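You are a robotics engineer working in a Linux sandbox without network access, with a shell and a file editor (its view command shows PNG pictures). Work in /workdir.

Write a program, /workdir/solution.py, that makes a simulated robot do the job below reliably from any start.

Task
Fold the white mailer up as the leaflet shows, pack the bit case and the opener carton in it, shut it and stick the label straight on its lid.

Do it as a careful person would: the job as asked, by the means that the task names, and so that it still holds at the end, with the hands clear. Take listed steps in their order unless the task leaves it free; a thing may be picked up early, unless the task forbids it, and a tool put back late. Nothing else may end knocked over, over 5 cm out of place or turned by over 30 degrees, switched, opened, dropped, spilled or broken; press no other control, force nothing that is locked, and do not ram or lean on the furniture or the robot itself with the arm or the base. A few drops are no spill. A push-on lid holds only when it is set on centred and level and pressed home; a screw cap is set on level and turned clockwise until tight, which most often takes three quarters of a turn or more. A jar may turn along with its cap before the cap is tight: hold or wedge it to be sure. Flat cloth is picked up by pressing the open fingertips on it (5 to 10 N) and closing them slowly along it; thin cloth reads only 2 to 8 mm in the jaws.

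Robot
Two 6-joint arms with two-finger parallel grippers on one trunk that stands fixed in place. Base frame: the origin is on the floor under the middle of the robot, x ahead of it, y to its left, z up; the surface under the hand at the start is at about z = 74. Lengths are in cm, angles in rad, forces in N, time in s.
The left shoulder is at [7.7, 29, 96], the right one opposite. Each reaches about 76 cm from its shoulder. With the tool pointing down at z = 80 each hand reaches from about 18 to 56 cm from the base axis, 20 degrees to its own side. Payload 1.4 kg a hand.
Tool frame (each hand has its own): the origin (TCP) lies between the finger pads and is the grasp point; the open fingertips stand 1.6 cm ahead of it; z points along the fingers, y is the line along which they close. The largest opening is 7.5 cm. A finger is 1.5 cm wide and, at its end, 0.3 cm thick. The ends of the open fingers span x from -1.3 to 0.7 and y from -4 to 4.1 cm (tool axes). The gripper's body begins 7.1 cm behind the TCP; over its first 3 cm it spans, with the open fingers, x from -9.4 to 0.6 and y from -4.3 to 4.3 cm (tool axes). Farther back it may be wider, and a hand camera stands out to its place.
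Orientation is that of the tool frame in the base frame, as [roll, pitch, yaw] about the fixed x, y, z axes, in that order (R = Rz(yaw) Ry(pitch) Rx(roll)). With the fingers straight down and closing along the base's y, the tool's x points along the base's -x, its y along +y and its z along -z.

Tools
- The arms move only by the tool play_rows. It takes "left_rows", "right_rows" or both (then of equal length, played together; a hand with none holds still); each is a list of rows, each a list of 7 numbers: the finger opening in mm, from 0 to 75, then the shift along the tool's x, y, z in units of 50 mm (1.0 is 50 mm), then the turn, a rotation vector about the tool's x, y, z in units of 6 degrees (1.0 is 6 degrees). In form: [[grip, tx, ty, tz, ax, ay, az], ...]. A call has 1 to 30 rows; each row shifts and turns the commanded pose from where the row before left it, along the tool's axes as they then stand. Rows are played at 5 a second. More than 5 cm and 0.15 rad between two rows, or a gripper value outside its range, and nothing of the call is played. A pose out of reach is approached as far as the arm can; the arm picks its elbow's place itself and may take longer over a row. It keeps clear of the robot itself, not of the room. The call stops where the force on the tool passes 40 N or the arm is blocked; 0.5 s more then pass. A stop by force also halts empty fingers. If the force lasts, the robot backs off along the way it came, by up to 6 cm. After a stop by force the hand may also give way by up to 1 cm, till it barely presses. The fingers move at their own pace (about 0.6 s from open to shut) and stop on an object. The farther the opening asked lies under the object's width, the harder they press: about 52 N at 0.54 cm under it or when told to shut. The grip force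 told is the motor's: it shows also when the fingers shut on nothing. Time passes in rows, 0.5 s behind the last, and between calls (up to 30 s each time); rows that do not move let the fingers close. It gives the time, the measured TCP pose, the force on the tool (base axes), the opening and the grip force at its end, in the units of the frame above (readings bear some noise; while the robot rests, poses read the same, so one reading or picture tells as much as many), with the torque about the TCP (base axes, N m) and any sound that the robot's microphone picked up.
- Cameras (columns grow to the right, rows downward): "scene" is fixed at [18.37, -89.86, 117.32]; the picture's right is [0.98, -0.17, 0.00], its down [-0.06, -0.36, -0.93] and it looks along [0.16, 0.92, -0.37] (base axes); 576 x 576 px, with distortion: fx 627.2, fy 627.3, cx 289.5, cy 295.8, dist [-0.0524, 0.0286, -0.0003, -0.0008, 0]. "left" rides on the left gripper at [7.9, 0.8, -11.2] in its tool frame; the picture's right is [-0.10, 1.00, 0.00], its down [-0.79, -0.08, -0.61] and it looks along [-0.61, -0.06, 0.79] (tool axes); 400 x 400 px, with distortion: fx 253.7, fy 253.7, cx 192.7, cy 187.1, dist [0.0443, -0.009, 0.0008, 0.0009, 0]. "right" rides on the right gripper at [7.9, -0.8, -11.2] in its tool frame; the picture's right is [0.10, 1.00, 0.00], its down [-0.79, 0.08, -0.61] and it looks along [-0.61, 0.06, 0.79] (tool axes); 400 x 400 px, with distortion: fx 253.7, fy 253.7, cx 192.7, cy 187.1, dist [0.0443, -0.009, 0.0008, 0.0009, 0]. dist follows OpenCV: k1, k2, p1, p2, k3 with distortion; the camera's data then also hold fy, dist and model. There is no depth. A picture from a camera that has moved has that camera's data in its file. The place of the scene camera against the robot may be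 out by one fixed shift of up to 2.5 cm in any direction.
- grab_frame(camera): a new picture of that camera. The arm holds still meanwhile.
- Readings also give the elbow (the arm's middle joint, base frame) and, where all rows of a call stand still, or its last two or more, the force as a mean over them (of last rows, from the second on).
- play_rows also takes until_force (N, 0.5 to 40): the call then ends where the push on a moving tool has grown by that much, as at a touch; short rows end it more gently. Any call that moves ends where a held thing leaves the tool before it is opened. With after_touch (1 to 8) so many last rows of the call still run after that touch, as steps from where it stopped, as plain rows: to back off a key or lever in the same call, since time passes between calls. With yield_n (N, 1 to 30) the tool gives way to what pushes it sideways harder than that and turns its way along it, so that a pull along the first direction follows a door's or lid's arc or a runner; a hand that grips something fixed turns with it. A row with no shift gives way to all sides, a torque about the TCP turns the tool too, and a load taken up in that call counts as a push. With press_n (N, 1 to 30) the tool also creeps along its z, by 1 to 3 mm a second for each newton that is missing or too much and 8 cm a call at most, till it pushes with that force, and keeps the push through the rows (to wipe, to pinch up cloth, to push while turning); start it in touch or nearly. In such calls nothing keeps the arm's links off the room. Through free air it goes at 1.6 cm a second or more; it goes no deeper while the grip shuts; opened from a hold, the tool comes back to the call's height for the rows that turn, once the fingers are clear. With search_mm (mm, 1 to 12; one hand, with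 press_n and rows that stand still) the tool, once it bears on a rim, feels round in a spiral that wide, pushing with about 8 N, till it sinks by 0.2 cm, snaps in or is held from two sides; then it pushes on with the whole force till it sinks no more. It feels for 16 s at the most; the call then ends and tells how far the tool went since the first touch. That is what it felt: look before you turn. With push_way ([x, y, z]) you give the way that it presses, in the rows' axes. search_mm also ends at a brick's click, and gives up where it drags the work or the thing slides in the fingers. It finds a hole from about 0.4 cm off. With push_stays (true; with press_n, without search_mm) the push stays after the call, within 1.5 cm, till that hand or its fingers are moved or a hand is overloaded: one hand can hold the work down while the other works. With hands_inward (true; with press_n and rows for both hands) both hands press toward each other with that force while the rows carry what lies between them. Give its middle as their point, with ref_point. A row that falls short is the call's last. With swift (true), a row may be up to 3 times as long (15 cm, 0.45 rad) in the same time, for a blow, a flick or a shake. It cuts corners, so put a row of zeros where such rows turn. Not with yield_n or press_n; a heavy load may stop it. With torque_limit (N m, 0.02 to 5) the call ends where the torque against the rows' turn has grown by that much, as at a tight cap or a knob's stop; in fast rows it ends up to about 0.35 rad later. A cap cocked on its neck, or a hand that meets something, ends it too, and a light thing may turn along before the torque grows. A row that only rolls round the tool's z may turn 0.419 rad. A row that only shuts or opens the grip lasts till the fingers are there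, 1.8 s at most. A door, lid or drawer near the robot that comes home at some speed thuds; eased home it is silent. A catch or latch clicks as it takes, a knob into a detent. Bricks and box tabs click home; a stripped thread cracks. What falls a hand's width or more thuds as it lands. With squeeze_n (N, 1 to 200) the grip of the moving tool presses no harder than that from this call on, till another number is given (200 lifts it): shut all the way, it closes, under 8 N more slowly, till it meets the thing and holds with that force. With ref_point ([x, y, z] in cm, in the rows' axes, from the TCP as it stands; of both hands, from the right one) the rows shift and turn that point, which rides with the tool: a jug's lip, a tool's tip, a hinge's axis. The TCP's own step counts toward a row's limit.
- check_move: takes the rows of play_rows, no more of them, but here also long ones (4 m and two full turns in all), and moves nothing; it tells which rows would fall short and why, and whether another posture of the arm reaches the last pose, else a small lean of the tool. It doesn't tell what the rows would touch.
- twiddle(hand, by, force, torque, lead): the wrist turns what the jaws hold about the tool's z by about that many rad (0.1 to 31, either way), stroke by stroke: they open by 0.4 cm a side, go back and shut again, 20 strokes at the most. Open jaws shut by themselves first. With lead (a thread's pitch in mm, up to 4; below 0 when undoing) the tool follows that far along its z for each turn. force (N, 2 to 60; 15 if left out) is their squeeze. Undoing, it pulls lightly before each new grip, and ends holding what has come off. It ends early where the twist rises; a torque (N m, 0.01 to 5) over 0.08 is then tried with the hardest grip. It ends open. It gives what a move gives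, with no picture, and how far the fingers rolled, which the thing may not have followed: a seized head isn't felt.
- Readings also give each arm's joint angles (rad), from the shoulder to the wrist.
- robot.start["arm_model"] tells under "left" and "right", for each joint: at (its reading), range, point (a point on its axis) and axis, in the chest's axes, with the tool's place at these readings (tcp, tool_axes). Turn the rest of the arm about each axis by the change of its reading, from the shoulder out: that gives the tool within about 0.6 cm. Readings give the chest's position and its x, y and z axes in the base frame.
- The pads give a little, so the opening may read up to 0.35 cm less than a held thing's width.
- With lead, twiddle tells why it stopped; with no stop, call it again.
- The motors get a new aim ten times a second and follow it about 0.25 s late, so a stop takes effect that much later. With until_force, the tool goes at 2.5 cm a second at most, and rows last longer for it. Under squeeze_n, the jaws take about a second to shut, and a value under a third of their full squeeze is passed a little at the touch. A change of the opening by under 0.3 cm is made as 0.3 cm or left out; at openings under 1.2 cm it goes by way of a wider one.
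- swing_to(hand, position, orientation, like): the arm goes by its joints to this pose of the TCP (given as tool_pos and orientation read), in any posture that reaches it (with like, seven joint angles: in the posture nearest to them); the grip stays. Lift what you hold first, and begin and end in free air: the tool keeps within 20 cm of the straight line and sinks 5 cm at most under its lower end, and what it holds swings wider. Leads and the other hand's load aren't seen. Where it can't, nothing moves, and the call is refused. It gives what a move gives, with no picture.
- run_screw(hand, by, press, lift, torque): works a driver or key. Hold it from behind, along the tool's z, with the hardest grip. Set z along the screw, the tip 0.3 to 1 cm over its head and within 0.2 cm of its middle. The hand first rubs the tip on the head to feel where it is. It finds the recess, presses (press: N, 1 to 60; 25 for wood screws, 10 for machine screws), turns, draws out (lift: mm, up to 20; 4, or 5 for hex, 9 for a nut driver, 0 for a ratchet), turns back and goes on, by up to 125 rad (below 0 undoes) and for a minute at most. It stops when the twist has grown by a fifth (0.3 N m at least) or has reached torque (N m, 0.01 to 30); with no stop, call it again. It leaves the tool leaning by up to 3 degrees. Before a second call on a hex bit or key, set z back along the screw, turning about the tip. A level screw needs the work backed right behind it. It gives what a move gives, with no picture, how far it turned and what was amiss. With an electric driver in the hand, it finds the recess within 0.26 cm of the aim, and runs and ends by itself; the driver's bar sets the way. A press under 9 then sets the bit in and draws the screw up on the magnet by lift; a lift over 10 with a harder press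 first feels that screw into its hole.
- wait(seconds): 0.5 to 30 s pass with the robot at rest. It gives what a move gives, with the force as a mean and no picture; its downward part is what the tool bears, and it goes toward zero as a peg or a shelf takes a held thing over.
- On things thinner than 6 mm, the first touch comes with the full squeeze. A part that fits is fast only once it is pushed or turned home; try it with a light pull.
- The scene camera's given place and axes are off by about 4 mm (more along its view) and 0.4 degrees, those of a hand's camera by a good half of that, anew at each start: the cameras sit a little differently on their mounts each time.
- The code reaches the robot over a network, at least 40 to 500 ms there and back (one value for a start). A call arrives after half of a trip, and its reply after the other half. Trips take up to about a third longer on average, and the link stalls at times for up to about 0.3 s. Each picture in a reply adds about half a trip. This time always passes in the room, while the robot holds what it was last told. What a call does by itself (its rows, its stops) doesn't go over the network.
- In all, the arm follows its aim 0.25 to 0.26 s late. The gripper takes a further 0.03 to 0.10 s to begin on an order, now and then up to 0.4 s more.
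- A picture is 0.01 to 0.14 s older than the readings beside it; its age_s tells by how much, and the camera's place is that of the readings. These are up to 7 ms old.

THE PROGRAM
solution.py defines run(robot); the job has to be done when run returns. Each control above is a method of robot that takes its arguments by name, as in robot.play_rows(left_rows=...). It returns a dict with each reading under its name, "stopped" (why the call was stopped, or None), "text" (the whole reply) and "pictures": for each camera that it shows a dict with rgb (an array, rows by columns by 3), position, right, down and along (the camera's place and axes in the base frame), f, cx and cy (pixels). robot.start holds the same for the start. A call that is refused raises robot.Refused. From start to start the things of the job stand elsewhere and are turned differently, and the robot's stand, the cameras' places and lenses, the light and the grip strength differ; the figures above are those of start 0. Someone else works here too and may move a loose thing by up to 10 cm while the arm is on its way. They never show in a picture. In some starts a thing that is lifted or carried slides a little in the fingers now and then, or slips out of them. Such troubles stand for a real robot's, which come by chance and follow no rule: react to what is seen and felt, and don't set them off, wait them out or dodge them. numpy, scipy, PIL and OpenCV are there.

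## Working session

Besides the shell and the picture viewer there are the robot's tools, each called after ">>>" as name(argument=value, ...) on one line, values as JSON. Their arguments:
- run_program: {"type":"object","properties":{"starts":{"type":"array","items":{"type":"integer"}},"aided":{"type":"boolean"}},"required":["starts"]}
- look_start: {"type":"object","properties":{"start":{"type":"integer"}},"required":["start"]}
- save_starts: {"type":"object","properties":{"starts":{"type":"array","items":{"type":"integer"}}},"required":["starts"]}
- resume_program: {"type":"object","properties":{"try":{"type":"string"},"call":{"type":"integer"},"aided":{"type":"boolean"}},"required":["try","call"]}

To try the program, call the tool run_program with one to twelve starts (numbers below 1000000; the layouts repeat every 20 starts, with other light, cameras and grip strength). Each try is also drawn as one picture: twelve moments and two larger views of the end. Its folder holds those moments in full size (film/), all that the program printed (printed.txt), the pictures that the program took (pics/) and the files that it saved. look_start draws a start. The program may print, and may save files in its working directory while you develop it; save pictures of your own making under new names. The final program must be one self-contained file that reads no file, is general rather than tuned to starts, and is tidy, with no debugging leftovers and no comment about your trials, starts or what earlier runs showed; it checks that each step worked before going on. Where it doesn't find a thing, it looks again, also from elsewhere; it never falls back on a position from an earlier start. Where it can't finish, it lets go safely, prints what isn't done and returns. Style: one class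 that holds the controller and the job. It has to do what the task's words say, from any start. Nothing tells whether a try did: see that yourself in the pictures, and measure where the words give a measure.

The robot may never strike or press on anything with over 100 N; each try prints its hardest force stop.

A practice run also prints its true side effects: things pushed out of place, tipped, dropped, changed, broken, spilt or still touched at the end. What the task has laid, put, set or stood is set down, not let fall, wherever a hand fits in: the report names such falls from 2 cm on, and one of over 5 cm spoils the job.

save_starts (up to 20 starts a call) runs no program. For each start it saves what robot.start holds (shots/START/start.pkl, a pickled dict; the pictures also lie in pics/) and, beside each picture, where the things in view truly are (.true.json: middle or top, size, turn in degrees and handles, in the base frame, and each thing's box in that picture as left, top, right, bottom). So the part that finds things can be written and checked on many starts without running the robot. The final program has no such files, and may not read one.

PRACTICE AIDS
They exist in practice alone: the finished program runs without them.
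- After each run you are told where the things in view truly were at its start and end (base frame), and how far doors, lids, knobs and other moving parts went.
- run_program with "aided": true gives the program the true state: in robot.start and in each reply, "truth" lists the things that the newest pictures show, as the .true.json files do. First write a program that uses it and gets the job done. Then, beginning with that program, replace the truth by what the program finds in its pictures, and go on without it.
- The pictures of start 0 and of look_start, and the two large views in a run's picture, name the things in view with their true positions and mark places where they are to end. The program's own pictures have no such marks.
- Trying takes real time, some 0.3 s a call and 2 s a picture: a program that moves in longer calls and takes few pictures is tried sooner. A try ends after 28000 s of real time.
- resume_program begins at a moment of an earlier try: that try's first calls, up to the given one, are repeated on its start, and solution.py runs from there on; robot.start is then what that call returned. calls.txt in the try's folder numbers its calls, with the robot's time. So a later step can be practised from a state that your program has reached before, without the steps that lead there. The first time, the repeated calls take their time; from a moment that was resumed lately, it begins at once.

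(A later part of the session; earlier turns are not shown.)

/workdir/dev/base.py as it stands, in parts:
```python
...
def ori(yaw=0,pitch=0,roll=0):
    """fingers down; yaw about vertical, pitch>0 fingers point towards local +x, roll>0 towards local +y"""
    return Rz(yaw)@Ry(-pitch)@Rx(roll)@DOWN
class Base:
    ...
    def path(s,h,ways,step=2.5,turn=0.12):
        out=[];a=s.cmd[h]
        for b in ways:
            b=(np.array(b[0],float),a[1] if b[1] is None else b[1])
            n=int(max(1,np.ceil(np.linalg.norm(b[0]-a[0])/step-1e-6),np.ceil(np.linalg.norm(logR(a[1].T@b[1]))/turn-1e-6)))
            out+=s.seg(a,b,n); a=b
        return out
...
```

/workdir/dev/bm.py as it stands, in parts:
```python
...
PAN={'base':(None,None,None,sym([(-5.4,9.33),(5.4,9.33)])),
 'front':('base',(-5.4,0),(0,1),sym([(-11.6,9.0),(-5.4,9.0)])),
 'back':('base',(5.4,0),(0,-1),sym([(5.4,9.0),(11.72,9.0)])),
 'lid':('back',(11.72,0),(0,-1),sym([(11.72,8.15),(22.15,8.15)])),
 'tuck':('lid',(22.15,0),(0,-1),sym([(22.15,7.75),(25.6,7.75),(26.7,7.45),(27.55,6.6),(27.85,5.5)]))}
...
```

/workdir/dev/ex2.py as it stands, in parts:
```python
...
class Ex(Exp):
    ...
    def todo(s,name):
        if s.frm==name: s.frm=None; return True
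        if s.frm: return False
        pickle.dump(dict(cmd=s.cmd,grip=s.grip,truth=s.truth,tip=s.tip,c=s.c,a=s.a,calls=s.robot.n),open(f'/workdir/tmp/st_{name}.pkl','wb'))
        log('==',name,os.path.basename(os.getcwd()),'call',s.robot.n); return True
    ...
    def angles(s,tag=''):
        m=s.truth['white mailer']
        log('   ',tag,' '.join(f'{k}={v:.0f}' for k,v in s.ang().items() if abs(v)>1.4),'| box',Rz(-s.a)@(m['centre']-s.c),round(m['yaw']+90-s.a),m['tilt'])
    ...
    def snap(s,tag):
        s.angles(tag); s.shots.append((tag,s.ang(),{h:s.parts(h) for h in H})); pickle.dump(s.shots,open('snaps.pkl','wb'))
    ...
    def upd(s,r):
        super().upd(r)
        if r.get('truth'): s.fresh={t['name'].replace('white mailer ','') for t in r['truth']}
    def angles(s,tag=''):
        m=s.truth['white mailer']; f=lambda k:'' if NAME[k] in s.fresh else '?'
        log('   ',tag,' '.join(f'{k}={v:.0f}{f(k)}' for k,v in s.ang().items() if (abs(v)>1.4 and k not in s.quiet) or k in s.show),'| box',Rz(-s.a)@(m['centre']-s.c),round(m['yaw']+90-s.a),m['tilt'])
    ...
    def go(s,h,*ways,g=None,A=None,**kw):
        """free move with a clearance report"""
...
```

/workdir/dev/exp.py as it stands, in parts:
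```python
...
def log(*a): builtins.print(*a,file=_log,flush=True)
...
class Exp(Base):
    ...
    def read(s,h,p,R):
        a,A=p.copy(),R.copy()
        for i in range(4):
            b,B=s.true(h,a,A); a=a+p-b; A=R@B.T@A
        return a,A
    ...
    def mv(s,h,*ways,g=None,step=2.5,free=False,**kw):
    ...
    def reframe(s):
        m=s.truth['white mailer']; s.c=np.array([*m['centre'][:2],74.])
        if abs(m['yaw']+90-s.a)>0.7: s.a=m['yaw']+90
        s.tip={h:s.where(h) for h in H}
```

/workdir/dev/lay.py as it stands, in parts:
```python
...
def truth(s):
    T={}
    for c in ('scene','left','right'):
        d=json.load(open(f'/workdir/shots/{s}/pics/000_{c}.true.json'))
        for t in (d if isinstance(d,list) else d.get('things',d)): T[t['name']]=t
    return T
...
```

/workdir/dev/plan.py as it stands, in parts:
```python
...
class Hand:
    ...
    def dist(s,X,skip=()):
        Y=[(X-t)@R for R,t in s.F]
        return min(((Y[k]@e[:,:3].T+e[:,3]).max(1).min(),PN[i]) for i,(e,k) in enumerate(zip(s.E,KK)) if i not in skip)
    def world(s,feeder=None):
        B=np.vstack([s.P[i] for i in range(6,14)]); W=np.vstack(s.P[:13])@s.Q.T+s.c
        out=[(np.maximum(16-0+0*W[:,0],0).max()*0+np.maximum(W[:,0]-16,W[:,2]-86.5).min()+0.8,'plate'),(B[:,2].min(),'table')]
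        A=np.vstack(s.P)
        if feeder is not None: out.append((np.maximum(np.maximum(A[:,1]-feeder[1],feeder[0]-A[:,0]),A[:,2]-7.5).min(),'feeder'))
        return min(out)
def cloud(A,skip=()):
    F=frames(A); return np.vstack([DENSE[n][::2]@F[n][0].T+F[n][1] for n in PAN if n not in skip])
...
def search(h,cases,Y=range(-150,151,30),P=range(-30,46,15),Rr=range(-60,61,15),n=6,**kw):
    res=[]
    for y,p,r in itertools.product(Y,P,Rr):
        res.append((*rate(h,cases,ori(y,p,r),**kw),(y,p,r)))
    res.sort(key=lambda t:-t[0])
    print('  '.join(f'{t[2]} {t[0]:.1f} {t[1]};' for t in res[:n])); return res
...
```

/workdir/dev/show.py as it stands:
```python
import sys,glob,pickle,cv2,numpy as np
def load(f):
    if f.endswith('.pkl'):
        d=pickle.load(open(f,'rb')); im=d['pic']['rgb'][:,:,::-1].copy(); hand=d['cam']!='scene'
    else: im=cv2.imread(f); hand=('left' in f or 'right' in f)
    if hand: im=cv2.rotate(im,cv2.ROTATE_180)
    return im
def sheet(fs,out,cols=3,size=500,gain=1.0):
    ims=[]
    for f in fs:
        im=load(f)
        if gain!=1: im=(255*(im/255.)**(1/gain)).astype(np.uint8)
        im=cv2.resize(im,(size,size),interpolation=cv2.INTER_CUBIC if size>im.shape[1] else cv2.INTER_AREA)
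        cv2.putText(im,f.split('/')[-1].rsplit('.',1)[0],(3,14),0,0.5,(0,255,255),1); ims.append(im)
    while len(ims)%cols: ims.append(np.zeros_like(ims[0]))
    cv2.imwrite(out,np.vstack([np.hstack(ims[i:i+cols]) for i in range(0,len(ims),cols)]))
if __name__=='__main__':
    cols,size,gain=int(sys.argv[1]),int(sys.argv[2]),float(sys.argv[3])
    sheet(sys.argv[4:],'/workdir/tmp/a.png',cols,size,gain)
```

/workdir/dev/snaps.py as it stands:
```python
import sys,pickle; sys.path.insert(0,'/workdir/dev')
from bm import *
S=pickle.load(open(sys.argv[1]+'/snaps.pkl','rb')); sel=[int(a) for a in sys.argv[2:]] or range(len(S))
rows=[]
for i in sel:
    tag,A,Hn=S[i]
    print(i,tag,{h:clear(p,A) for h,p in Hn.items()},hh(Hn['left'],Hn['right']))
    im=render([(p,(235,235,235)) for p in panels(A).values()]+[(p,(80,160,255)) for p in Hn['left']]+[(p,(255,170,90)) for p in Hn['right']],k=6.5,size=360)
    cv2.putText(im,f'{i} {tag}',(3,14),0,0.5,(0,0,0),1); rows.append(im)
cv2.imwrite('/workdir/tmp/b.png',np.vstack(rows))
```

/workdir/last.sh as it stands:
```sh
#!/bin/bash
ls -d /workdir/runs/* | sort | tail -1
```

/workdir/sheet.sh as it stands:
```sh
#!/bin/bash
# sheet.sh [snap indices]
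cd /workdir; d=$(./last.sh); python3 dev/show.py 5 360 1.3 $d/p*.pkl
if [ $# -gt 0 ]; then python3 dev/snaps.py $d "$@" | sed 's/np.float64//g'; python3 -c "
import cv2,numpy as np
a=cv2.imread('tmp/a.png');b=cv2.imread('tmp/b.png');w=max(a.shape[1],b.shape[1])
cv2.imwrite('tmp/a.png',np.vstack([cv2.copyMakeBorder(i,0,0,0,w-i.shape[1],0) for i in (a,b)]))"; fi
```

```bash
cd /workdir; grep -h "^==" runs/0[23]*/log.txt | sort | uniq | head -20; cat runs/025_start11/solution.py | head -16; head -14 runs/025_start11/log.txt | cut -c1-170; cat runs/004_start11/solution.py
```

```text
== back 020_start11 call 41
== back 028_start11 call 41
== back2 022_start11 call 71
== ears 029_start11 call 52
== front 027_start11 call 29
== noear 039_start11 call 14
== roll 030_start11 call 72
== roll 031_start11 call 72
== roll 032_start11 call 73
== roll 033_start11 call 76
== roll 034_start11 call 77
== rside 035_start11 call 91
== scoop 033_start11 call 67
== scoop 034_start11 call 68
== side 030_start11 call 61
== side 031_start11 call 61
== side 032_start11 call 61
== tip 026_start11 call 21
import sys; sys.path.insert(0,'/workdir/dev')
from ex2 import *
rad=np.radians
def run(robot):
    b=Ex(robot,11,'back2'); L,R=H; b.todo('back2')
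    b.cmd[L]=pose(b.r,L); b.tip[L]=b.where(L)
    b.mv(L,[-11,5,4]); b.d(R,[0,0,4]); b.reframe(); b.press(R,1,0,ori(60,25,25))
    Y=4
    for k,(yaw,pit,rol,g,P) in enumerate(((0,-8,6,50,8),(0,-8,6,50,12),(0,-8,6,50,16),(0,-8,6,50,20))):
        o=ori(-90+yaw,pit,rol); F=lambda p:b.fin(p,o,-1,g)
        e=-11.6+(Rz(-b.a)@(b.truth['white mailer']['centre']-b.c))[0]
        b.mv(L,(F([e-.7,Y,3]),o),(F([e-.7,Y,1.2]),o),g=g,free=True)
        b.mv(L,F([e-.7,Y,-0.7]),step=0.5); z=b.where(L)[0][2]-F([0,0,0])[2]+0.05
        b.mv(L,(F([e-.7,Y,z]),None),(F([e+.3,Y,z]),None),(F([e+.3,Y,z]),None,[P,0,0]),step=0.5); w=b.where(L)[0]-F([e,Y,0]); A=[]
        for i,h in enumerate((0.6,1.2,1.8,2.4)):
            b.mv(L,(F([e+0.3+h*h/12,Y,z+h]),None,[P,0,0]),step=0.15); w2=b.where(L)[0]-F([e,Y,0]); A.append(f"{b.ang()['front']:.1f}({w2[0]:.2f},{w2[2]-w[2]:.2f})")
[124.2] left tip [-10.96   4.77   4.18] err [ 0.04 -0.23  0.18] [-1.  0. -0.] F [ 0. -1.  1.] 3.01
[125.3] right tip [2.61 0.53 2.62] err [ 0.11  0.03 -0.11] [ 0.  0. -0.] F [ 1.  0. -2.] 0.0
[126.3] right tip [ 1.17 -0.    1.92] err [ 0.17 -0.   -0.08] [ 0.  0. -0.] F [ 7.  3. -1.] 0.0
[128.6] right tip [ 0.96 -0.6  -0.32] err [-0.04 -0.6  -0.79] [-2. -0. -0.] F [ 1.  0. 23.] 0.0
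[129.9] left tip [-9.77  3.85  1.6 ] err [ 0.05 -0.11  0.14] [-0. -0.  1.] F [-1.  2.  2.] 5.01
[131.6] left tip [-9.85  3.93  0.01] err [-0.04 -0.03  0.45] [-0. -0.  0.] F [-1.  2.  7.] 4.99
[133.3] left tip [-8.63  3.75  0.21] err [ 0.18 -0.22  0.15] [-0. -0.  1.] F [-6. -3.  0.] 5.06
[135.1] left tip [-8.61  3.76  0.53] err [ 0.17 -0.2  -0.12] [-1. -0.  1.] F [-7. -2. -2.] 5.06
[136.8] left tip [-7.05  3.95  1.35] err [ 1.65 -0.01  0.09] [ 0. -4. -0.] F [-1. -1. -2.] 5.01
>>> 0 -8 6 50 8 z -0.2 pushed [ 0.48 -0.05] 3.0(0.50,0.33) 0.2(2.07,1.14)
     back=26 Lwing=16 | box [ 0.09 -0.11  0.1 ] -1 0
[137.9] left tip [-10.62   3.99   2.56] err [-0.    0.03 -0.1 ] [ 0.  0. -0.] F [ 3. -4. -2.] 5.01
     back=26 Lwing=16 | box [ 0.09 -0.11  0.1 ] -1 0
[139.1] left tip [-9.79  3.87  1.61] err [-0.07 -0.09  0.15] [-0.  0.  0.] F [-1.  0.  2.] 5.01
import sys; sys.path.insert(0,'/workdir/dev')
from base import *
def run(robot):
    b=Base(robot)
    for h in H: b.cmd[h]=(b.cmd[h][0],ori(0))
    c,a=b.frame(); B=lambda x,y,z: c+Rz(a)@np.array([x,y,z])
    rng=np.random.default_rng(1)
    park=lambda h:([26,SG[h]*42,95],ori(0))
    b.play({h:b.path(h,[park(h)]) for h in H})
    b.pic('scene')
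    for h in H:
        n=0
        while n<26:
            p=B(rng.uniform(-6,20),rng.uniform(-16,16),rng.uniform(7,22)); R=ori(a+rng.uniform(-100,100),rng.uniform(-25,30),rng.uniform(-35,35))
            if p[0]<27: continue
            cam=p+R@[7.9,0,-11.2]; look=R@[-0.3,0,0.95]; hit=cam+look*(74-cam[2])/look[2]; hb=Rz(-a)@(hit-c)
            if abs(hb[1])>8 or not -3<hb[0]<14 or cam[0]<18 or cam[2]<86: continue
            path=b.path(h,[(p,R)])
            if min(aik(h,*w)[1] for w in path)<0.06 or min((w[0]+w[1]@[7.9,0,-11.2])[0] for w in path)<16: continue
            b.play({h:path}); b.pic(h); n+=1
        b.go(h,B(8,SG[h]*8,16),ori(a))
        b.go(h,*park(h))
```

```bash
cd /workdir; grep -l "b.lift(" runs/*/solution.py; f=$(grep -l "b.lift(" runs/*/solution.py | tail -1); cat $f; cut -c1-170 $(dirname $f)/log.txt | head -16
```

```text
runs/015_start11/solution.py
runs/018_start11/solution.py
import sys; sys.path.insert(0,'/workdir/dev')
from ex2 import *
def run(robot):
    b=Ex(robot,11); L,R=H
    if b.todo('wing'):
        b.mv(L,[14,18,10],ori(12,25,-7),g=45,free=True)
        b.hold(R,15.5,2,ori(20,26,34),d=1.4,via=[([14,0,8],ori(20,26,34))])
        b.lift(L,(17.5,13.5),(0,1),ori(14,25,-8),5.35,1.6,50,g=45)
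        b.pic(L)
    if b.todo('lid'):
        o=ori(0,12,-50)
        b.mv(L,([18.5,18,6],None),([18.5,15.5,3],o),([18.5,15,1.2],o),g=0,free=True)
        b.d(R,[-2,0,4]); b.hold(R,-3,-6,ori(90,30,15),d=1.3,via=[([-3,-6,6],ori(90,30,15))])
        b.mv(L,([18.5,15,0.7],o),([18.5,12.5,0.7],o),([18.5,10,1.5],o),([18.3,7.5,2.5],o),step=1); b.snap('under'); b.pic(L)
        def at(a,r=13):
            a=np.radians(a); return np.array([5.4+r*np.cos(a)+0.6,7.5,r*np.sin(a)])
        a0=15
        for a in (30,50,70,90,105,115):
            b.mv(L,*[(at(x),o) for x in np.linspace(a0,a,4)],step=2); b.snap(f'at {a}')
            b.mv(L,*[(at(x),None) for x in np.linspace(a,max(10,a-42),4)],step=2); b.angles('   rel'); a0=max(10,a-42)
        b.pic(L); b.pic(R)
    b.todo('end')
    b.pic('scene')
== wing 018_start11 call 0
[2.3] left tip [13.84 18.06 10.21] err [-0.16  0.06  0.21] F [-0.02 -0.4   1.4 ] 4.51
[7.9] right tip [15.49  2.    2.2 ] err [-0.01 -0.    0.2 ] F [-9.21 -4.15  1.4 ] 0.0
[9.6] right tip [15.61  2.23  0.06] err [0.11 0.23 0.79] F [-6.42 -4.29  7.8 ] 0.0
[11.5] left tip [18.56 12.03  1.84] err [ 0.12 -0.01  0.11] F [-1.4   0.07  1.7 ] 4.51
[13.1] left tip [18.42 12.08  0.27] err [-0.02  0.04  0.43] F [-6.88  2.54 10.6 ] 4.51
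z -0.15
[15.2] left tip [18.33 11.25  0.22] err [-0.1   1.41 -0.17] F [-5.8   6.29  4.6 ] 4.53
    pushed  | box [0.11 0.19 0.2 ] 0 0
[18.2] left tip [18.38 10.06  3.72] err [-0.06  1.56 -0.52] F [-2.01  3.9  -1.6 ] 4.53
    lifted Lwing=39 | box [0.11 0.19 0.2 ] 0 0
[19.3] left tip [18.54 12.65  5.39] err [ 0.11  0.05 -0.35] F [ 2.17 -0.61 -2.2 ] 4.51
    released Lwing=14 | box [0.11 0.19 0.2 ] 0 0
== lid 018_start11 call 9
[22.8] left tip [18.56 15.15  0.98] err [ 0.06  0.15 -0.22] F [-6.09 -1.6   1.3 ] 0.0
[23.9] right tip [13.56  2.05  2.96] err [ 0.06  0.05 -0.31] F [ 6.99  3.66 -1.3 ] 0.0
```

```bash
cd /workdir; cat > dev/chk.py <<'E'
from plan import *
rad=np.radians
def reach(h,tip,o,box):
    Q=Rz(box[2]); R_=Q@o; p=np.array([box[0],box[1],74.])+Q@np.array(tip,float)-R_@[0,0,1.6]
    return aik(h,p,R_)
def fin(p,R_,side,g): return np.array(p,float)-R_@[0,side*g/20,0]
def table(h,poses,boxes):
    for box in boxes:
        print('  ',box,''.join(f'{np.degrees(reach(h,t,o,box)[1]):4.0f}' for t,o in poses))
def rep(h,tip,o,g,A,touch=(),oth=None,box=(35,0,0)):
    a=Hand(h,tip,o,g,box); X=cloud(A,touch); X=X[X[:,2]>0.3]
    d=a.dist(X) if len(X) else (9,''); out=f'reach {np.degrees(a.m):.0f} {a.world()[1]} {a.world()[0]:.1f} box-{d[1]} {d[0]-.13:.1f}'
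    if touch: d=a.dist(cloud(A,[n for n in PAN if n not in touch]),(0,1,2,3,4,5)); out+=f' own-{d[1]} {d[0]:.1f}'
    if oth: d=a.dist(np.vstack(Hand(*oth,box).P)); out+=f' hand-{d[1]} {d[0]:.1f}'
    return out
E
cat > tmp/q.py <<'E'
import sys; sys.path.insert(0,'/workdir/dev')
from chk import *
def lid(a,r,Y,p,tilt,g=75):
    o=Ry(90-a)@ori(-90,p,0)@Rx(tilt)
    return fin([5.4+r*np.cos(rad(a)),Y,r*np.sin(rad(a))],o,1,g),o
print(lid(0,11.5,10,112,-22)[1]-ori(22,0,-68))
K=[(0,11.6,10.3,112,-22),(15,11.5,9,105,-18),(30,11.5,8,92,-14),(45,11.8,7,78,-10),(60,12.3,6.3,62,-6),(75,13,6,46,-3),(90,14,6,32,0)]
table(L,[lid(*k) for k in K],[(x,y,a) for a in (0,) for x in (27,32,37) for y in (-12,-4,4)])
for hold in ((R,[-1,0,.3],ori(90,15,-15),0),(R,[-1,-4,.3],ori(90,40,-10),50),(R,[0,-3,.3],ori(90,35,0),60)):
  for k in K[::2]+K[-2:-1]: print(k[0],rep(L,*lid(*k),75,dict(back=k[0],Lwing=18),('lid','tuck','Lwing'),hold),'| R',rep(*hold,dict(back=k[0],Lwing=18)))
E
python3 tmp/q.py
```

```text
[[ 0.  0.  0.]
 [-0.  0.  0.]
 [-0.  0. -0.]]
   (27, -12, 0)   36  24  29  29  34  50  58
   (27, -4, 0)   38  25  23  20  28  45  56
   (27, 4, 0)   28  22  13  14  25  42  47
   (32, -12, 0)   45  34  31  26  32  47  53
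   (32, -4, 0)   37  31  22  19  27  44  53
   (32, 4, 0)   28  22  13  14  25  41  49
   (37, -12, 0)   43  39  29  24  30  46  47
   (37, -4, 0)   36  30  21  18  26  43  48
   (37, 4, 0)   28  22  13  14  25  35  45
0 reach 32 table 2.7 box- 8.9 own-body 5.4 hand-cam 7.0 | R reach 61 table 7.2 box-fin 11.9
30 reach 17 table 4.9 box-mid 4.3 own-body 3.2 hand-fin 8.4 | R reach 61 table 7.2 box-tip 6.1
60 reach 25 table 9.7 box-tip 3.9 own-body 1.5 hand-tip 2.7 | R reach 61 table 7.2 box-body 5.5
90 reach 49 plate 15.7 box-tip 5.2 own-body 1.4 hand-fin -0.8 | R reach 61 table 7.2 box-j5 2.8
75 reach 42 table 14.6 box-tip 4.4 own-body 1.8 hand-tip 0.6 | R reach 61 table 7.2 box-body 4.7
0 reach 32 table 2.7 box- 8.9 own-body 5.4 hand-cam 11.9 | R reach 38 table 3.2 box-tip 13.4
30 reach 17 table 4.9 box-mid 4.3 own-body 3.2 hand-tip 7.9 | R reach 38 table 3.2 box-tip 3.8
60 reach 25 table 9.7 box-tip 3.9 own-body 1.5 hand-tip 7.8 | R reach 38 table 3.2 box-tip 3.4
90 reach 49 plate 15.7 box-tip 5.2 own-body 1.4 hand-tip 6.7 | R reach 38 table 3.2 box-j5 1.6
75 reach 42 table 14.6 box-tip 4.4 own-body 1.8 hand-tip 6.8 | R reach 38 table 3.2 box-tip 3.4
0 reach 32 table 2.7 box- 8.9 own-body 5.4 hand-cam 10.9 | R reach 54 table 4.7 box-tip 11.1
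30 reach 17 table 4.9 box-mid 4.3 own-body 3.2 hand-tip 5.5 | R reach 54 table 4.7 box-mid 2.3
60 reach 25 table 9.7 box-tip 3.9 own-body 1.5 hand-tip 5.7 | R reach 54 table 4.7 box-tip 1.9
90 reach 49 plate 15.7 box-tip 5.2 own-body 1.4 hand-tip 5.1 | R reach 54 table 4.7 box-j5 -2.0
75 reach 42 table 14.6 box-tip 4.4 own-body 1.8 hand-tip 5.1 | R reach 54 table 4.7 box-mid 1.4
```

```bash
cd /workdir; cat > dev/pipe.py <<'E'
from ex2 import *
rad=np.radians
L,R=H
def lidp(b,a,r,Y,p,tilt,g=75,side=1,F=0):
    o=Ry(90-a)@ori(-90,p,0)@Rx(tilt)
    return b.fin([5.4+r*np.cos(rad(a)),Y,0.13+r*np.sin(rad(a))],o,side,g),o,[0,0,-F]
K=np.array([(0,11.6,10.3,112,-22),(15,11.5,9,105,-18),(30,11.5,8,92,-14),(45,11.8,7,78,-10),(60,12.8,6.3,58,-4),(73,13.6,6,38,0)])
def KK(a): return [np.interp(a,K[:,0],K[:,i]) for i in range(5)]
def stepB(b):
    o=ori(22,0,-68); F=lambda p,o=o:b.fin(p,o,1,75)
    b.mv(L,([17,15,8],None),(F([15.5,16,5]),o),(F([15.5,15,1.5]),o),g=75,free=True)
    oh=ori(65,40,0)
    b.go(R,(b.tip[R][0]+[-2,0,4],None),([-1,-4,6],oh),([-1,-4,2],oh),g=50); b.mv(R,([-1,-4,0.4],oh),([-1,-4,0.4],oh,[0,0,-24]),step=0.7)
    b.mv(L,(F([15.5,15,0.3]),o),(F([17,10.3,0.3]),o),step=0.7); b.snap('under')
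    P=lambda a,F=0:lidp(b,a,14,6,32,0,0,F=F)
    b.mv(L,*[lidp(b,*KK(a)) for a in np.linspace(6,66,11)],step=2); b.snap('up')
    b.mv(L,P(86),step=2); b.snap('around')
    b.mv(L,P(86),g=0); b.snap('pinch'); b.mv(L,P(88,8))
    b.mv(R,([-1,-4,1.5],oh),([-2,-10,10],oh),([-4,-26,16],ori(30,15,0)),free=True); b.snap('left')
def stepE(b):
    P=lambda a,F=0:lidp(b,a,14,6,32,0,0,F=F)
    b.mv(L,*[P(a,9) for a in np.linspace(92,120,6)],step=1.5); b.snap('120')
    b.mv(L,*[P(a,8) for a in np.linspace(124,142,5)],step=1.5); b.snap('142'); b.pic('scene')
    b.upd(b.robot.wait(seconds=6)); b.angles('held')
    b.mv(L,*[P(a,5) for a in np.linspace(135,82,9)],step=2); b.snap('82')
def stepT(b):
    P=lambda a,F=0:lidp(b,a,14,6,32,0,0,F=F)
    b.mv(L,P(76,3),P(70,2),step=2); b.snap('70')
    b.mv(L,P(70),g=14); b.snap('loose')
    b.mv(L,*[lidp(b,*KK(a),g=14,side=-1) for a in np.linspace(66,45,4)],step=2); b.snap('45')
    b.mv(L,*[lidp(b,*KK(a),g=30,side=-1) for a in np.linspace(45,22,4)],g=30,step=2); b.snap('22')
    b.mv(L,(b.tip[L][0]+[-2,9,1],None),step=1.5); b.snap('out')
    b.go(L,([10,26,16],ori(0,10,-20))); b.pic('scene'); b.angles('tipped'); log({k:(v['centre'],v.get('yaw')) for k,v in b.truth.items() if k in('white mailer','lid','front wall','back wall')})
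E
cat > solution.py <<'E'
import sys; sys.path.insert(0,'/workdir/dev')
from pipe import *
def run(robot):
    b=Ex(robot,11,'lid')
    if b.todo('lid'): stepB(b)
    if b.todo('E'): stepE(b)
    if b.todo('T'): stepT(b)
    b.todo('D')
E
```

```text
(no output)
```

>>> resume_program(try="018_start11", call=9, aided=true)

```text
start 11: the program crashed; ended at 62 s after 15 calls; force stops 0; side effects: swap box lid is still touched; swap box flap is still touched; picture: runs/041_start11/film.png
truly, at the start (base frame, cm): white mailer middle [37.8, 2.7, 74.1], turned -87.0 degrees; bit case middle [37.4, 34.9, 74.9], turned -164.0 degrees; white mailer inside top [38.2, 2.7, 74.3], turned -87.0 degrees; opener carton middle [54.1, 35.6, 74.9], turned -175.0 degrees; label middle [50.2, -30.5, 81.5], turned -74.0 degrees; white mailer left inner wall middle [36.9, 22.1, 74.1], turned to 0.0 degrees (shut 90.0, open 0.0); white mailer left wall top middle [37.0, 18.6, 74.1], turned to 0.0 degrees (shut 90.0, open 0.0); white mailer left outer wall middle [37.2, 15.1, 74.1], turned to -0.0 degrees (shut 90.0, open 0.0); white mailer left front ear middle [28.8, 13.6, 74.1], turned to -0.0 degrees (shut 90.0, open 0.0); white mailer left back ear middle [45.6, 14.4, 74.1], turned to 0.0 degrees (shut 90.0, open 0.0); white mailer left lid wing middle [54.2, 14.0, 74.1], turned to 0.0 degrees (shut 90.0, open 0.0); white mailer front wall middle [29.3, 2.3, 74.1], turned to 0.0 degrees (shut 90.0, open 0.0); white mailer back wall middle [46.3, 3.1, 74.1], turned to -0.0 degrees (shut 90.0, open 0.0); label feeder middle [54.3, -29.3, 77.7], turned -74.0 degrees; white mailer right inner wall middle [38.7, -16.7, 74.1], turned to 0.0 degrees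 (shut 90.0, open 0.0); white mailer lid middle [54.7, 3.5, 74.1], turned to -0.0 degrees (shut 90.0, open 0.0)
truly, at the end (base frame, cm): white mailer middle [38.0, 2.4, 74.2], turned -87.0 degrees; bit case middle [37.4, 34.9, 74.9], turned -164.0 degrees; white mailer inside top [38.4, 2.4, 74.3], turned -87.0 degrees; opener carton middle [54.1, 35.6, 74.9], turned -175.0 degrees; label middle [50.2, -30.5, 81.5], turned -74.0 degrees; white mailer left lid wing middle [46.0, 13.2, 85.3], turned to 16.1 degrees (shut 90.0, open 0.0); white mailer tuck flap middle [49.5, 3.0, 92.8], turned to 1.1 degrees (shut 90.0, open 0.0); white mailer lid middle [47.1, 2.9, 85.1], turned to 1.9 degrees (shut 90.0, open 0.0); white mailer left back ear middle [43.9, 14.0, 77.0], turned to -1.2 degrees (shut 90.0, open 0.0); white mailer back wall middle [44.4, 2.7, 77.2], turned to 70.2 degrees (shut 90.0, open 0.0); white mailer right lid wing middle [47.6, -7.7, 85.2], turned to 0.0 degrees (shut 90.0, open 0.0); white mailer left outer wall middle [37.4, 14.8, 74.2], turned to 0.3 degrees (shut 90.0, open 0.0); white mailer right inner wall middle [38.9, -17.0, 74.3], turned to 0.0 degrees (shut 90.0, open 0.0); white mailer left wall top middle [37.2, 18.3, 74.2], turned to 0.0 degrees (shut 90.0, open 0.0); white mailer right wall top middle [38.7, -13.6, 74.3], turned to 0.0 degrees (shut 90.0, open 0.0); white mailer left inner wall middle [37.0, 21.7, 74.2], turned to 0.0 degrees (shut 90.0, open 0.0)
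truly, parts that move: white mailer left inner wall turns from 90 (shut) to 0 (open) degrees: 0 at the start, 0 to 0 on the way, 0 at the end; white mailer left wall top turns from 90 (shut) to 0 (open) degrees: 0 at the start, 0 to 0 on the way, 0 at the end; white mailer left outer wall turns from 90 (shut) to 0 (open) degrees: -0 at the start, -0 to 0.3 on the way, 0.3 at the end; white mailer left front ear turns from 90 (shut) to 0 (open) degrees: -0 at the start, -0 to 0.1 on the way, 0.1 at the end; white mailer left back ear turns from 90 (shut) to 0 (open) degrees: 0 at the start, -1.7 to 0 on the way, -1.2 at the end; white mailer left lid wing turns from 90 (shut) to 0 (open) degrees: 0 at the start, 0 to 38.9 on the way, 16.1 at the end; white mailer front wall turns from 90 (shut) to 0 (open) degrees: 0 at the start, 0 to 0 on the way, 0 at the end; white mailer back wall turns from 90 (shut) to 0 (open) degrees: -0 at the start, -0 to 137.6 on the way, 70.2 at the end
Traceback (most recent call last):
  File "solution.py", line 7, in run
    if b.todo('T'): stepT(b)
                    ~~~~~^^^
  File "/workdir/dev/pipe.py", line 28, in stepT
    b.mv(L,P(76,3),P(70,2),step=2); b.snap('70')
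    ~~~~^^^^^^^^^^^^^^^^^^^^^^^^^^
  File "/workdir/dev/exp.py", line 52, in mv
    if not ok and not s.lenient: raise Halt()
                                 ^^^^^^^^^^^^
exp.Halt
```

```bash
cd /workdir; cut -c1-190 $(./last.sh)/log.txt
```

```text
[23.4] left tip [16.09 13.71  4.91] err [ 0.07  0.01 -0.06] [ 0. -0.  0.] F [-4.  0.  3.] 7.5
   near {'lid': (-0.3, 'tip', array([15.,  2.,  1.]))}
[26.6] right tip [-1.01 -3.86  1.92] err [-0.01  0.14 -0.08] [-0.  0. -0.] F [ 1. -1.  2.] 4.99
[28.9] right tip [-1.44 -4.42 -0.29] err [-0.44 -0.42 -0.69] [-0.  0. -0.] F [-4. -4. 27.] 4.97
[31.7] left tip [17.46  9.08  3.67] err [-0.07  0.08 -0.11] [ 0. -0. -0.] F [-6.  0.  2.] 7.5
    under Lwing=16 | box [0.11 0.19 0.1 ] 0 0
[36.9] left tip [ 7.76  6.24 13.04] err [ 0.46  0.19 -0.56] [ 0. -1.  0.] F [ 4.  0. -2.] 7.5
    up back=60 lid=8 Lwing=16 | box [0.11 0.19 0.1 ] 0 0
[38.4] left tip [ 6.53  6.01 13.82] err [ 0.15  0.01 -0.27] [-0.  0.  0.] F [ 7. -0.  0.] 7.5
    around back=68 lid=10 tuck=3 Lwing=16 | box [0.11 0.19 0.1 ] 0 0
[39.8] left tip [ 6.94  5.94 13.98] err [ 0.57 -0.06 -0.11] [-0. -1.  0.] F [ 5. -0.  2.] 0.21
    pinch back=80 lid=7 Lwing=16 | box [0.11 0.19 0.1 ] 0 0
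[40.9] left tip [ 6.61  6.05 13.86] err [ 0.72  0.05 -0.27] [ 0. -1. -0.] F [ 5. -1.  8.] 0.21
[45.0] right tip [ -3.94 -25.77  15.62] err [ 0.06  0.23 -0.38] [ 0. -1.  0.] F [ 1.  1. -1.] 4.99
    left back=79 lid=10 Lwing=16 | box [0.11 0.19 0.1 ] 0 0
== E 041_start11 call 18
[47.1] left tip [-1.7   5.98 12.12] err [-0.1  -0.02 -0.14] [ 0. -0.  0.] F [ 4. -1.  2.] 0.21
    120 back=117 lid=3 Lwing=16 | box [-0.  -0.1  0.1] 0 0
[48.9] left tip [-5.69  5.86  8.97] err [-0.06 -0.14  0.22] [ 0. -0. -0.] F [ 1. -2.  5.] 0.21
    142 back=137 lid=6 Lbear=-2 Lwing=16 | box [-0.01 -0.2   0.2 ] 0 0
    held back=138 lid=5 Lbear=-2? Lwing=16 | box [-0.11 -0.19  0.1 ] 0 0
[60.4] left tip [ 7.58  5.86 13.9 ] err [ 0.23 -0.14 -0.09] [-0. -1.  0.] F [-6.  0.  5.] 0.21
    82 back=80 lid=2 Lbear=-2? Lwing=16 | box [ 0.09 -0.3   0.2 ] 0 0
== T 041_start11 call 23
!!! reach left -0.12007420431486926 [ 16.11  65.65  28.08  94.89  52.48 -66.84]
[61.9] left cmd [48.01 10.67 88.74] err [-0.17 -0.36  0.37] rot [-0.7 -1.8  0.5] F [-5.5, 0.3, 3.6] open 0.21 ['left hand out of reach, approached as far as the arm can: row 4 (row 4: joint 
[61.9] left tip [10.1  5.8 13.4] err [0. 0. 0.] [0. 0. 0.] F [-5.  1.  4.] 0.21
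```

```bash
cd /workdir; python3 - <<'E'
s=open('dev/pipe.py').read()
s=s.replace("""    b.mv(L,P(76,3),P(70,2),step=2); b.snap('70')
    b.mv(L,P(70),g=14); b.snap('loose')
    b.mv(L,*[lidp(b,*KK(a),g=14,side=-1) for a in np.linspace(66,45,4)],step=2); b.snap('45')""","""    b.mv(L,P(80),g=14); b.snap('loose')
    b.mv(L,lidp(b,72,13.3,6,46,0,14,-1),step=2); b.snap('72')
    b.mv(L,*[lidp(b,*KK(a),g=14,side=-1) for a in np.linspace(62,45,4)],step=2); b.snap('45')""")
open('dev/pipe.py','w').write(s)
E
sed -i "s/Ex(robot,11,'lid')/Ex(robot,11,'T')/" solution.py
```

```text
(no output)
```

>>> resume_program(try="041_start11", call=23, aided=true)

```text
start 11: the program ran to its end; ended at 73 s after 7 calls; force stops 0; side effects: none; picture: runs/042_start11/film.png
truly, at the start (base frame, cm): white mailer middle [37.8, 2.7, 74.1], turned -87.0 degrees; bit case middle [37.4, 34.9, 74.9], turned -164.0 degrees; white mailer inside top [38.2, 2.7, 74.3], turned -87.0 degrees; opener carton middle [54.1, 35.6, 74.9], turned -175.0 degrees; label middle [50.2, -30.5, 81.5], turned -74.0 degrees; white mailer left inner wall middle [36.9, 22.1, 74.1], turned to 0.0 degrees (shut 90.0, open 0.0); white mailer left wall top middle [37.0, 18.6, 74.1], turned to 0.0 degrees (shut 90.0, open 0.0); white mailer left outer wall middle [37.2, 15.1, 74.1], turned to -0.0 degrees (shut 90.0, open 0.0); white mailer left front ear middle [28.8, 13.6, 74.1], turned to -0.0 degrees (shut 90.0, open 0.0); white mailer left back ear middle [45.6, 14.4, 74.1], turned to 0.0 degrees (shut 90.0, open 0.0); white mailer left lid wing middle [54.2, 14.0, 74.1], turned to 0.0 degrees (shut 90.0, open 0.0); white mailer front wall middle [29.3, 2.3, 74.1], turned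 to 0.0 degrees (shut 90.0, open 0.0); white mailer back wall middle [46.3, 3.1, 74.1], turned to -0.0 degrees (shut 90.0, open 0.0); label feeder middle [54.3, -29.3, 77.7], turned -74.0 degrees; white mailer right inner wall middle [38.7, -16.7, 74.1], turned to 0.0 degrees (shut 90.0, open 0.0); white mailer lid middle [54.7, 3.5, 74.1], turned to -0.0 degrees (shut 90.0, open 0.0)
truly, at the end (base frame, cm): white mailer middle [41.2, 2.7, 79.2], turned -83.0 degrees; bit case middle [37.0, 35.6, 74.9], turned -159.0 degrees; white mailer inside top [41.5, 2.7, 78.9], turned -83.0 degrees; opener carton middle [54.1, 35.6, 74.9], turned -175.0 degrees; label middle [50.2, -30.5, 81.5], turned -74.0 degrees; white mailer right front ear middle [39.3, -9.0, 86.9], turned to 0.1 degrees (shut 90.0, open 0.0); white mailer left inner wall middle [38.9, 21.9, 79.2], turned to -0.2 degrees (shut 90.0, open 0.0); white mailer right inner wall middle [43.4, -16.6, 79.2], turned to 0.0 degrees (shut 90.0, open 0.0); white mailer left wall top middle [39.3, 18.5, 79.2], turned to -0.4 degrees (shut 90.0, open 0.0); white mailer right wall top middle [43.0, -13.2, 79.2], turned to 0.0 degrees (shut 90.0, open 0.0); white mailer left front ear middle [36.7, 13.6, 86.9], turned to 0.3 degrees (shut 90.0, open 0.0); white mailer right outer wall middle [42.6, -9.7, 79.2], turned to 0.1 degrees (shut 90.0, open 0.0); white mailer left outer wall middle [39.7, 15.1, 79.2], turned to -0.1 degrees (shut 90.0, open 0.0); white mailer left lid wing middle [53.5, 14.6, 74.8], turned to 15.3 degrees (shut 90.0, open 0.0); label feeder middle [54.3, -29.3, 77.7], turned -74.0 degrees; white mailer front wall middle [37.9, 2.3, 87.0], turned to 0.0 degrees (shut 90.0, open 0.0)
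truly, parts that move: white mailer left inner wall turns from 90 (shut) to 0 (open) degrees: 0 at the start, -0.2 to 0 on the way, -0.2 at the end; white mailer left wall top turns from 90 (shut) to 0 (open) degrees: 0 at the start, -0.4 to 0 on the way, -0.4 at the end; white mailer left outer wall turns from 90 (shut) to 0 (open) degrees: -0 at the start, -0.1 to 0.3 on the way, -0.1 at the end; white mailer left front ear turns from 90 (shut) to 0 (open) degrees: -0 at the start, -0 to 0.3 on the way, 0.3 at the end; white mailer left back ear turns from 90 (shut) to 0 (open) degrees: 0 at the start, -4.3 to 0 on the way, 0 at the end; white mailer left lid wing turns from 90 (shut) to 0 (open) degrees: 0 at the start, 0 to 16.2 on the way, 15.3 at the end; white mailer front wall turns from 90 (shut) to 0 (open) degrees: 0 at the start, 0 to 0 on the way, 0 at the end; white mailer back wall turns from 90 (shut) to 0 (open) degrees: -0 at the start, -0 to 137.6 on the way, 66.7 at the end
```

```bash
cd /workdir; cut -c1-250 $(./last.sh)/log.txt; ./sheet.sh
```

```text
[61.8] left tip [ 7.77  6.1  13.73] err [-0.06  0.1  -0.19] [ 0. -0.  1.] F [-5.  0. -1.] 1.4
    loose back=78 Lwing=16 | box [ 0.19 -0.31  0.1 ] 0 0
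[63.2] left tip [10.14  6.07 12.47] err [-0.03  0.07 -0.1 ] [0. 0. 0.] F [-8.  1.  0.] 1.4
    72 back=70 Lwing=16 | box [ 0.19 -0.31  0.2 ] 0 0
[65.5] left tip [14.27  7.04  7.61] err [ 0.03 -0.08 -0.39] [1. 0. 0.] F [ 4.  1. -1.] 1.4
    45 back=67 Lwing=13 | box [ 0.68 -0.33  2.4 ] 0 24
[67.7] left tip [16.42  8.96  3.  ] err [-0.12  0.01 -0.07] [-0. -0. -0.] F [-0.  0.  2.] 3.01
    22 back=67 Lwing=15 | box [ 2.68 -0.43  4.8 ] 2 58
[69.8] left tip [14.43 17.87  3.73] err [-0.11 -0.07 -0.35] [0. 0. 0.] F [-0. -1. -1.] 3.01
    out back=67? Lwing=15 | box [ 3.4  -0.17  5.2 ] 4 67
[72.5] left tip [10.02 25.88 15.7 ] err [ 0.02 -0.12 -0.3 ] [-0.  0. -0.] F [ 0. -1. -2.] 3.01
    tipped back=67? Lwing=15 | box [ 3.4  -0.17  5.2 ] 4 67
{'white mailer': ([41.2, 2.7, 79.2], -83.0), 'front wall': ([29.2, 2.1, 74.2], None), 'back wall': ([46.4, 2.9, 74.7], None), 'lid': ([54.7, 4.3, 74.2], None)}
== D 042_start11 call 30
```

```bash
cd /workdir; cat >> dev/pipe.py <<'E'
def setframe(b,c,a):
    old=(b.c.copy(),b.a); b.c=np.array([c[0],c[1],74.]); b.a=a; Q=Rz(old[1]-a)
    b.tip={h:(Rz(-a)@(old[0]-b.c)+Q@t[0],Q@t[1]) for h,t in b.tip.items()}
def wallp(h,th,F=0,X=-5.4,z=0.13,Y=4.5,p=35,r=3.2):
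    a=rad(th); sg=SG[h]
    return np.array([X,sg*Y,z])+r*np.array([-np.cos(a),0,np.sin(a)]),Ry(th-90)@ori(-90*sg,p,0),[0,0,-F]
def stepD(b):
    m=b.truth['white mailer']; a=m['yaw']+90; t=m['tilt']
    setframe(b,np.array(m['centre'])+Rz(a)@[5.4*np.cos(rad(t))-5.4,0,0],a)
    W=lambda t,r=3.2,F=0,th=None:wallp(R,t if th is None else th,F,5.4-10.8*np.cos(rad(t)),0.13+10.8*np.sin(rad(t)),r=r)
    b.mv(R,([-6,-16,22],ori(60,30,-10)),W(t,9),g=55,free=True)
    b.mv(R,W(t),step=1.5); b.snap('around'); b.mv(R,W(t),g=0); b.snap('pinched')
    b.mv(R,W(55),step=1.5)
    setframe(b,(37,2),0)
    b.mv(R,W(55),step=1.5); b.snap('moved')
    b.mv(R,*[W(x,th=55+(55-x)*0.3,F=min(3,(55-x)/5)) for x in np.linspace(50,0,8)],step=1.5); b.snap('down')
    b.mv(R,*[wallp(R,x,8) for x in np.linspace(75,104,5)],step=1.5); b.snap('104')
    b.mv(R,wallp(R,97,12),wallp(R,92,15)); b.snap('92'); b.pic('scene')
E
cat > solution.py <<'E'
import sys; sys.path.insert(0,'/workdir/dev')
from pipe import *
def run(robot):
    b=Ex(robot,11,'D')
    if b.todo('D'): stepD(b)
    b.todo('ears')
E
```

```text
(no output)
```

>>> resume_program(try="042_start11", call=30, aided=true)

```text
start 11: the program ran to its end; ended at 89 s after 9 calls; force stops 0; side effects: swap box front is still touched; picture: runs/043_start11/film.png
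truly, at the start (base frame, cm): white mailer middle [37.8, 2.7, 74.1], turned -87.0 degrees; bit case middle [37.4, 34.9, 74.9], turned -164.0 degrees; white mailer inside top [38.2, 2.7, 74.3], turned -87.0 degrees; opener carton middle [54.1, 35.6, 74.9], turned -175.0 degrees; label middle [50.2, -30.5, 81.5], turned -74.0 degrees; white mailer left inner wall middle [36.9, 22.1, 74.1], turned to 0.0 degrees (shut 90.0, open 0.0); white mailer left wall top middle [37.0, 18.6, 74.1], turned to 0.0 degrees (shut 90.0, open 0.0); white mailer left outer wall middle [37.2, 15.1, 74.1], turned to -0.0 degrees (shut 90.0, open 0.0); white mailer left front ear middle [28.8, 13.6, 74.1], turned to -0.0 degrees (shut 90.0, open 0.0); white mailer left back ear middle [45.6, 14.4, 74.1], turned to 0.0 degrees (shut 90.0, open 0.0); white mailer left lid wing middle [54.2, 14.0, 74.1], turned to 0.0 degrees (shut 90.0, open 0.0); white mailer front wall middle [29.3, 2.3, 74.1], turned to 0.0 degrees (shut 90.0, open 0.0); white mailer back wall middle [46.3, 3.1, 74.1], turned to -0.0 degrees (shut 90.0, open 0.0); label feeder middle [54.3, -29.3, 77.7], turned -74.0 degrees; white mailer right inner wall middle [38.7, -16.7, 74.1], turned to 0.0 degrees (shut 90.0, open 0.0); white mailer lid middle [54.7, 3.5, 74.1], turned to -0.0 degrees (shut 90.0, open 0.0)
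truly, at the end (base frame, cm): white mailer middle [37.3, 2.1, 74.1], turned -90.0 degrees; bit case middle [37.0, 35.6, 74.9], turned -159.0 degrees; white mailer inside top [37.7, 2.1, 74.3], turned -90.0 degrees; opener carton middle [54.1, 35.6, 74.9], turned -175.0 degrees; label middle [50.2, -30.5, 81.5], turned -74.0 degrees; white mailer front wall middle [32.0, 2.1, 77.3], turned to 91.2 degrees (shut 90.0, open 0.0); white mailer right front ear middle [32.0, -9.3, 77.2], turned to 0.1 degrees (shut 90.0, open 0.0); white mailer right outer wall middle [37.3, -10.4, 74.2], turned to 0.7 degrees (shut 90.0, open 0.0); white mailer right wall top middle [37.4, -13.9, 74.2], turned to 0.0 degrees (shut 90.0, open 0.0); white mailer back wall middle [43.9, 2.1, 77.1], turned to 67.1 degrees (shut 90.0, open 0.0); white mailer right back ear middle [43.9, -9.2, 76.9], turned to 0.0 degrees (shut 90.0, open 0.0); white mailer right inner wall middle [37.4, -17.3, 74.3], turned to 0.0 degrees (shut 90.0, open 0.0); white mailer right lid wing middle [47.2, -8.4, 84.8], turned to 0.0 degrees (shut 90.0, open 0.0); white mailer left front ear middle [31.9, 13.5, 77.2], turned to 0.3 degrees (shut 90.0, open 0.0); white mailer lid middle [47.1, 2.2, 84.8], turned to 0.4 degrees (shut 90.0, open 0.0); white mailer left lid wing middle [46.5, 12.6, 85.1], turned to 15.3 degrees (shut 90.0, open 0.0)
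truly, parts that move: white mailer left inner wall turns from 90 (shut) to 0 (open) degrees: 0 at the start, -0.2 to 0 on the way, -0.2 at the end; white mailer left wall top turns from 90 (shut) to 0 (open) degrees: 0 at the start, -0.4 to 0 on the way, -0.4 at the end; white mailer left outer wall turns from 90 (shut) to 0 (open) degrees: -0 at the start, -0.1 to 0.3 on the way, 0.3 at the end; white mailer left front ear turns from 90 (shut) to 0 (open) degrees: -0 at the start, -0 to 0.3 on the way, 0.3 at the end; white mailer left back ear turns from 90 (shut) to 0 (open) degrees: 0 at the start, -1.2 to 0 on the way, 0 at the end; white mailer left lid wing turns from 90 (shut) to 0 (open) degrees: 0 at the start, 0 to 16.1 on the way, 15.3 at the end; white mailer front wall turns from 90 (shut) to 0 (open) degrees: 0 at the start, -0.5 to 102.3 on the way, 91.2 at the end; white mailer back wall turns from 90 (shut) to 0 (open) degrees: -0 at the start, -0 to 80.5 on the way, 67.1 at the end
```

```bash
cd /workdir; cut -c1-250 $(./last.sh)/log.txt; ./sheet.sh
```

```text
[76.3] right tip [-2.46 -4.79 18.33] err [-0.12 -0.29 -0.02] [-1.  0. -0.] F [-2. -2. -1.] 5.47
[77.8] right tip [-0.   -4.52 13.26] err [ 0.07 -0.02  0.25] [-0.  0. -0.] F [-0.  0.  1.] 5.47
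    around back=67 Lwing=15? | box [ 3.29 -0.    5.2 ] 0 67
[79.2] right tip [-0.08 -4.45 13.17] err [-0.01  0.05  0.15] [ 0.  0. -0.] F [-1. -1. -1.] 0.23
    pinched back=68 Lwing=15? | box [ 3.39 -0.01  5.2 ] 0 68
[80.3] right tip [-2.59 -4.37 11.75] err [0.04 0.13 0.15] [ 0.  0. -0.] F [3. 1. 1.] 0.23
[81.5] right tip [-2.57 -4.33 11.68] err [0.06 0.17 0.08] [ 0. -0.  1.] F [ 2.  2. -0.] 0.23
    moved back=67 Lwing=15? | box [2.4 0.3 4.6] 1 55
[83.8] right tip [-6.25 -4.42  3.26] err [0.16 0.08 0.09] [ 0. -1.  1.] F [-2. -2.  3.] 0.23
    down front=69 back=67 Lwing=15 | box [0.3 0.3 0.2] 1 1
[86.6] right tip [-4.31 -4.57  3.24] err [ 0.32 -0.07  0.  ] [ 0. -1.  0.] F [-3.  1.  7.] 0.23
    104 front=102 back=67 Lwing=15 | box [0.3 0.1 0.2] 0 0
[88.2] right tip [-5.17 -4.52  3.22] err [ 0.12 -0.02 -0.11] [ 1. -1.  0.] F [ 2. -1. 17.] 0.23
    92 front=91 back=67 Lwing=15 | box [0.3 0.1 0.1] 0 0
== ears 043_start11 call 39
```

```bash
cd /workdir; cat > tmp/q.py <<'E'
import sys; sys.path.insert(0,'/workdir/dev')
from chk import *
RH=(R,[-5.3,-4.5,3.3],ori(90,35,0),3)
BX=[(37,2,0),(37,-4,0)]
for n,k,th in (('Lfear',-1,90),('Lbear',1,76)):
    for grp in ((-15,20),(45,75),(100,128)):
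        cases=[]
        for e in grp:
            A=dict(front=90,back=th if k>0 else 72,Lwing=15); A[n]=max(e,0)
            if k>0: A['Lfear']=0
            else: A['Lbear']=75
            cases.append((pt({**A,n:e},n,[k*(5.4+3.4),9+3.4,-0.6]),A,(n,),RH))
        print(n,grp,end=' '); search(L,cases,Y=range(-90,91,15),P=range(-35,46,10),Rr=range(-60,31,10),boxes=BX,n=5)
E
time python3 tmp/q.py
```

```text
Lfear (-15, 20) (-60, 35, -30) 2.7 box-tip;  (-75, 45, -10) 2.6 box-tip;  (15, 5, -10) 2.6 box-tip;  (-90, 45, 10) 2.6 box-tip;  (-75, 35, -10) 2.6 box-tip;
Lfear (45, 75) (-60, 45, 0) 2.6 box-tip;  (-60, 35, 0) 2.5 box-tip;  (-45, 45, -10) 2.5 box-tip;  (-60, 25, -10) 2.5 box-tip;  (-60, 35, -10) 2.5 box-tip;
Lfear (100, 128) (-90, 45, -10) 2.5 box-tip;  (-90, 35, -10) 2.5 box-tip;  (-75, 45, -10) 2.2 box-mid;  (-75, 35, -10) 2.2 box-tip;  (-90, 45, 0) 2.2 box-mid;
Lbear (-15, 20) (-15, 25, -60) 2.4 box-tip;  (-15, 15, -60) 2.3 box-tip;  (0, 5, -60) 2.2 box-tip;  (0, 25, -60) 2.2 box-tip;  (0, 15, -60) 2.1 box-tip;
Lbear (45, 75) (30, 5, -60) 2.6 box-tip;  (30, 25, -60) 2.6 box-tip;  (30, 15, -60) 2.6 box-tip;  (45, 15, -60) 2.5 box-tip;  (45, 5, -60) 2.5 box-tip;
Lbear (100, 128) (0, 45, 0) 2.5 box-tip;  (15, 45, -20) 2.4 box-tip;  (15, 45, -10) 2.3 box-tip;  (30, 35, -40) 2.3 box-fin;  (30, 35, -30) 2.3 box-fin;
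real	2m14.201s
user	2m4.949s
sys	0m7.994s
```

```bash
cd /workdir; cat >> dev/pipe.py <<'E'
def mo(h,y,p,r): return ori(SG[h]*y,p,SG[h]*r)
def earp(h,k,th,e,rho=3.4,r=3.4,off=0.6):
    n=('L' if h==L else 'R')+('bear' if k>0 else 'fear')
    return pt({'front':th,'back':th,n:e},n,[k*(5.4+r),SG[h]*(9+rho),-off])
def stepEars(b,h,back=67):
    sg=SG[h]; m=lambda x,y,z:np.array([x,sg*y,z])
    o=mo(h,15,25,-52); o2=mo(h,25,35,-35); P=lambda e,th,**k:earp(h,1,th,e,**k)
    b.go(h,(m(9,22,10),o),(P(-18,back)+m(0,4,0.5),o),(P(-18,back),o),g=0)
    b.mv(h,*[(P(e,th),o) for e,th in ((0,75),(20,82),(40,84),(60,84),(80,84))],(P(105,84),mo(h,20,30,-43)),(P(132,84),o2),step=1.2); b.snap('bear')
    b.upd(b.robot.wait(seconds=3))
    b.mv(h,(P(105,84),mo(h,20,30,-43)),(P(75,84),o),(P(55,84),o),(P(55,84)+m(0,4,3),o),step=1.5,free=True); b.snap('  rel')
    o=mo(h,-75,40,-5); P=lambda e,**k:earp(h,-1,90,e,**k)
    b.go(h,(m(-3,20,11),mo(h,-30,30,-25)),(P(-18)+m(0,4,3),o),(P(-18),o))
    b.mv(h,*[(P(e),o) for e in np.linspace(0,132,8)],step=1.2); b.snap('fear')
    b.upd(b.robot.wait(seconds=3))
    b.mv(h,*[(P(e),o) for e in (105,80,55)],(P(55)+m(0,4,4),o),step=1.5,free=True); b.snap('  rel'); b.pic('scene')
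E
cat > solution.py <<'E'
import sys; sys.path.insert(0,'/workdir/dev')
from pipe import *
def run(robot):
    b=Ex(robot,11,'ears')
    if b.todo('ears'): b.reframe(); stepEars(b,L)
    b.todo('scoop')
E
```

```text
(no output)
```

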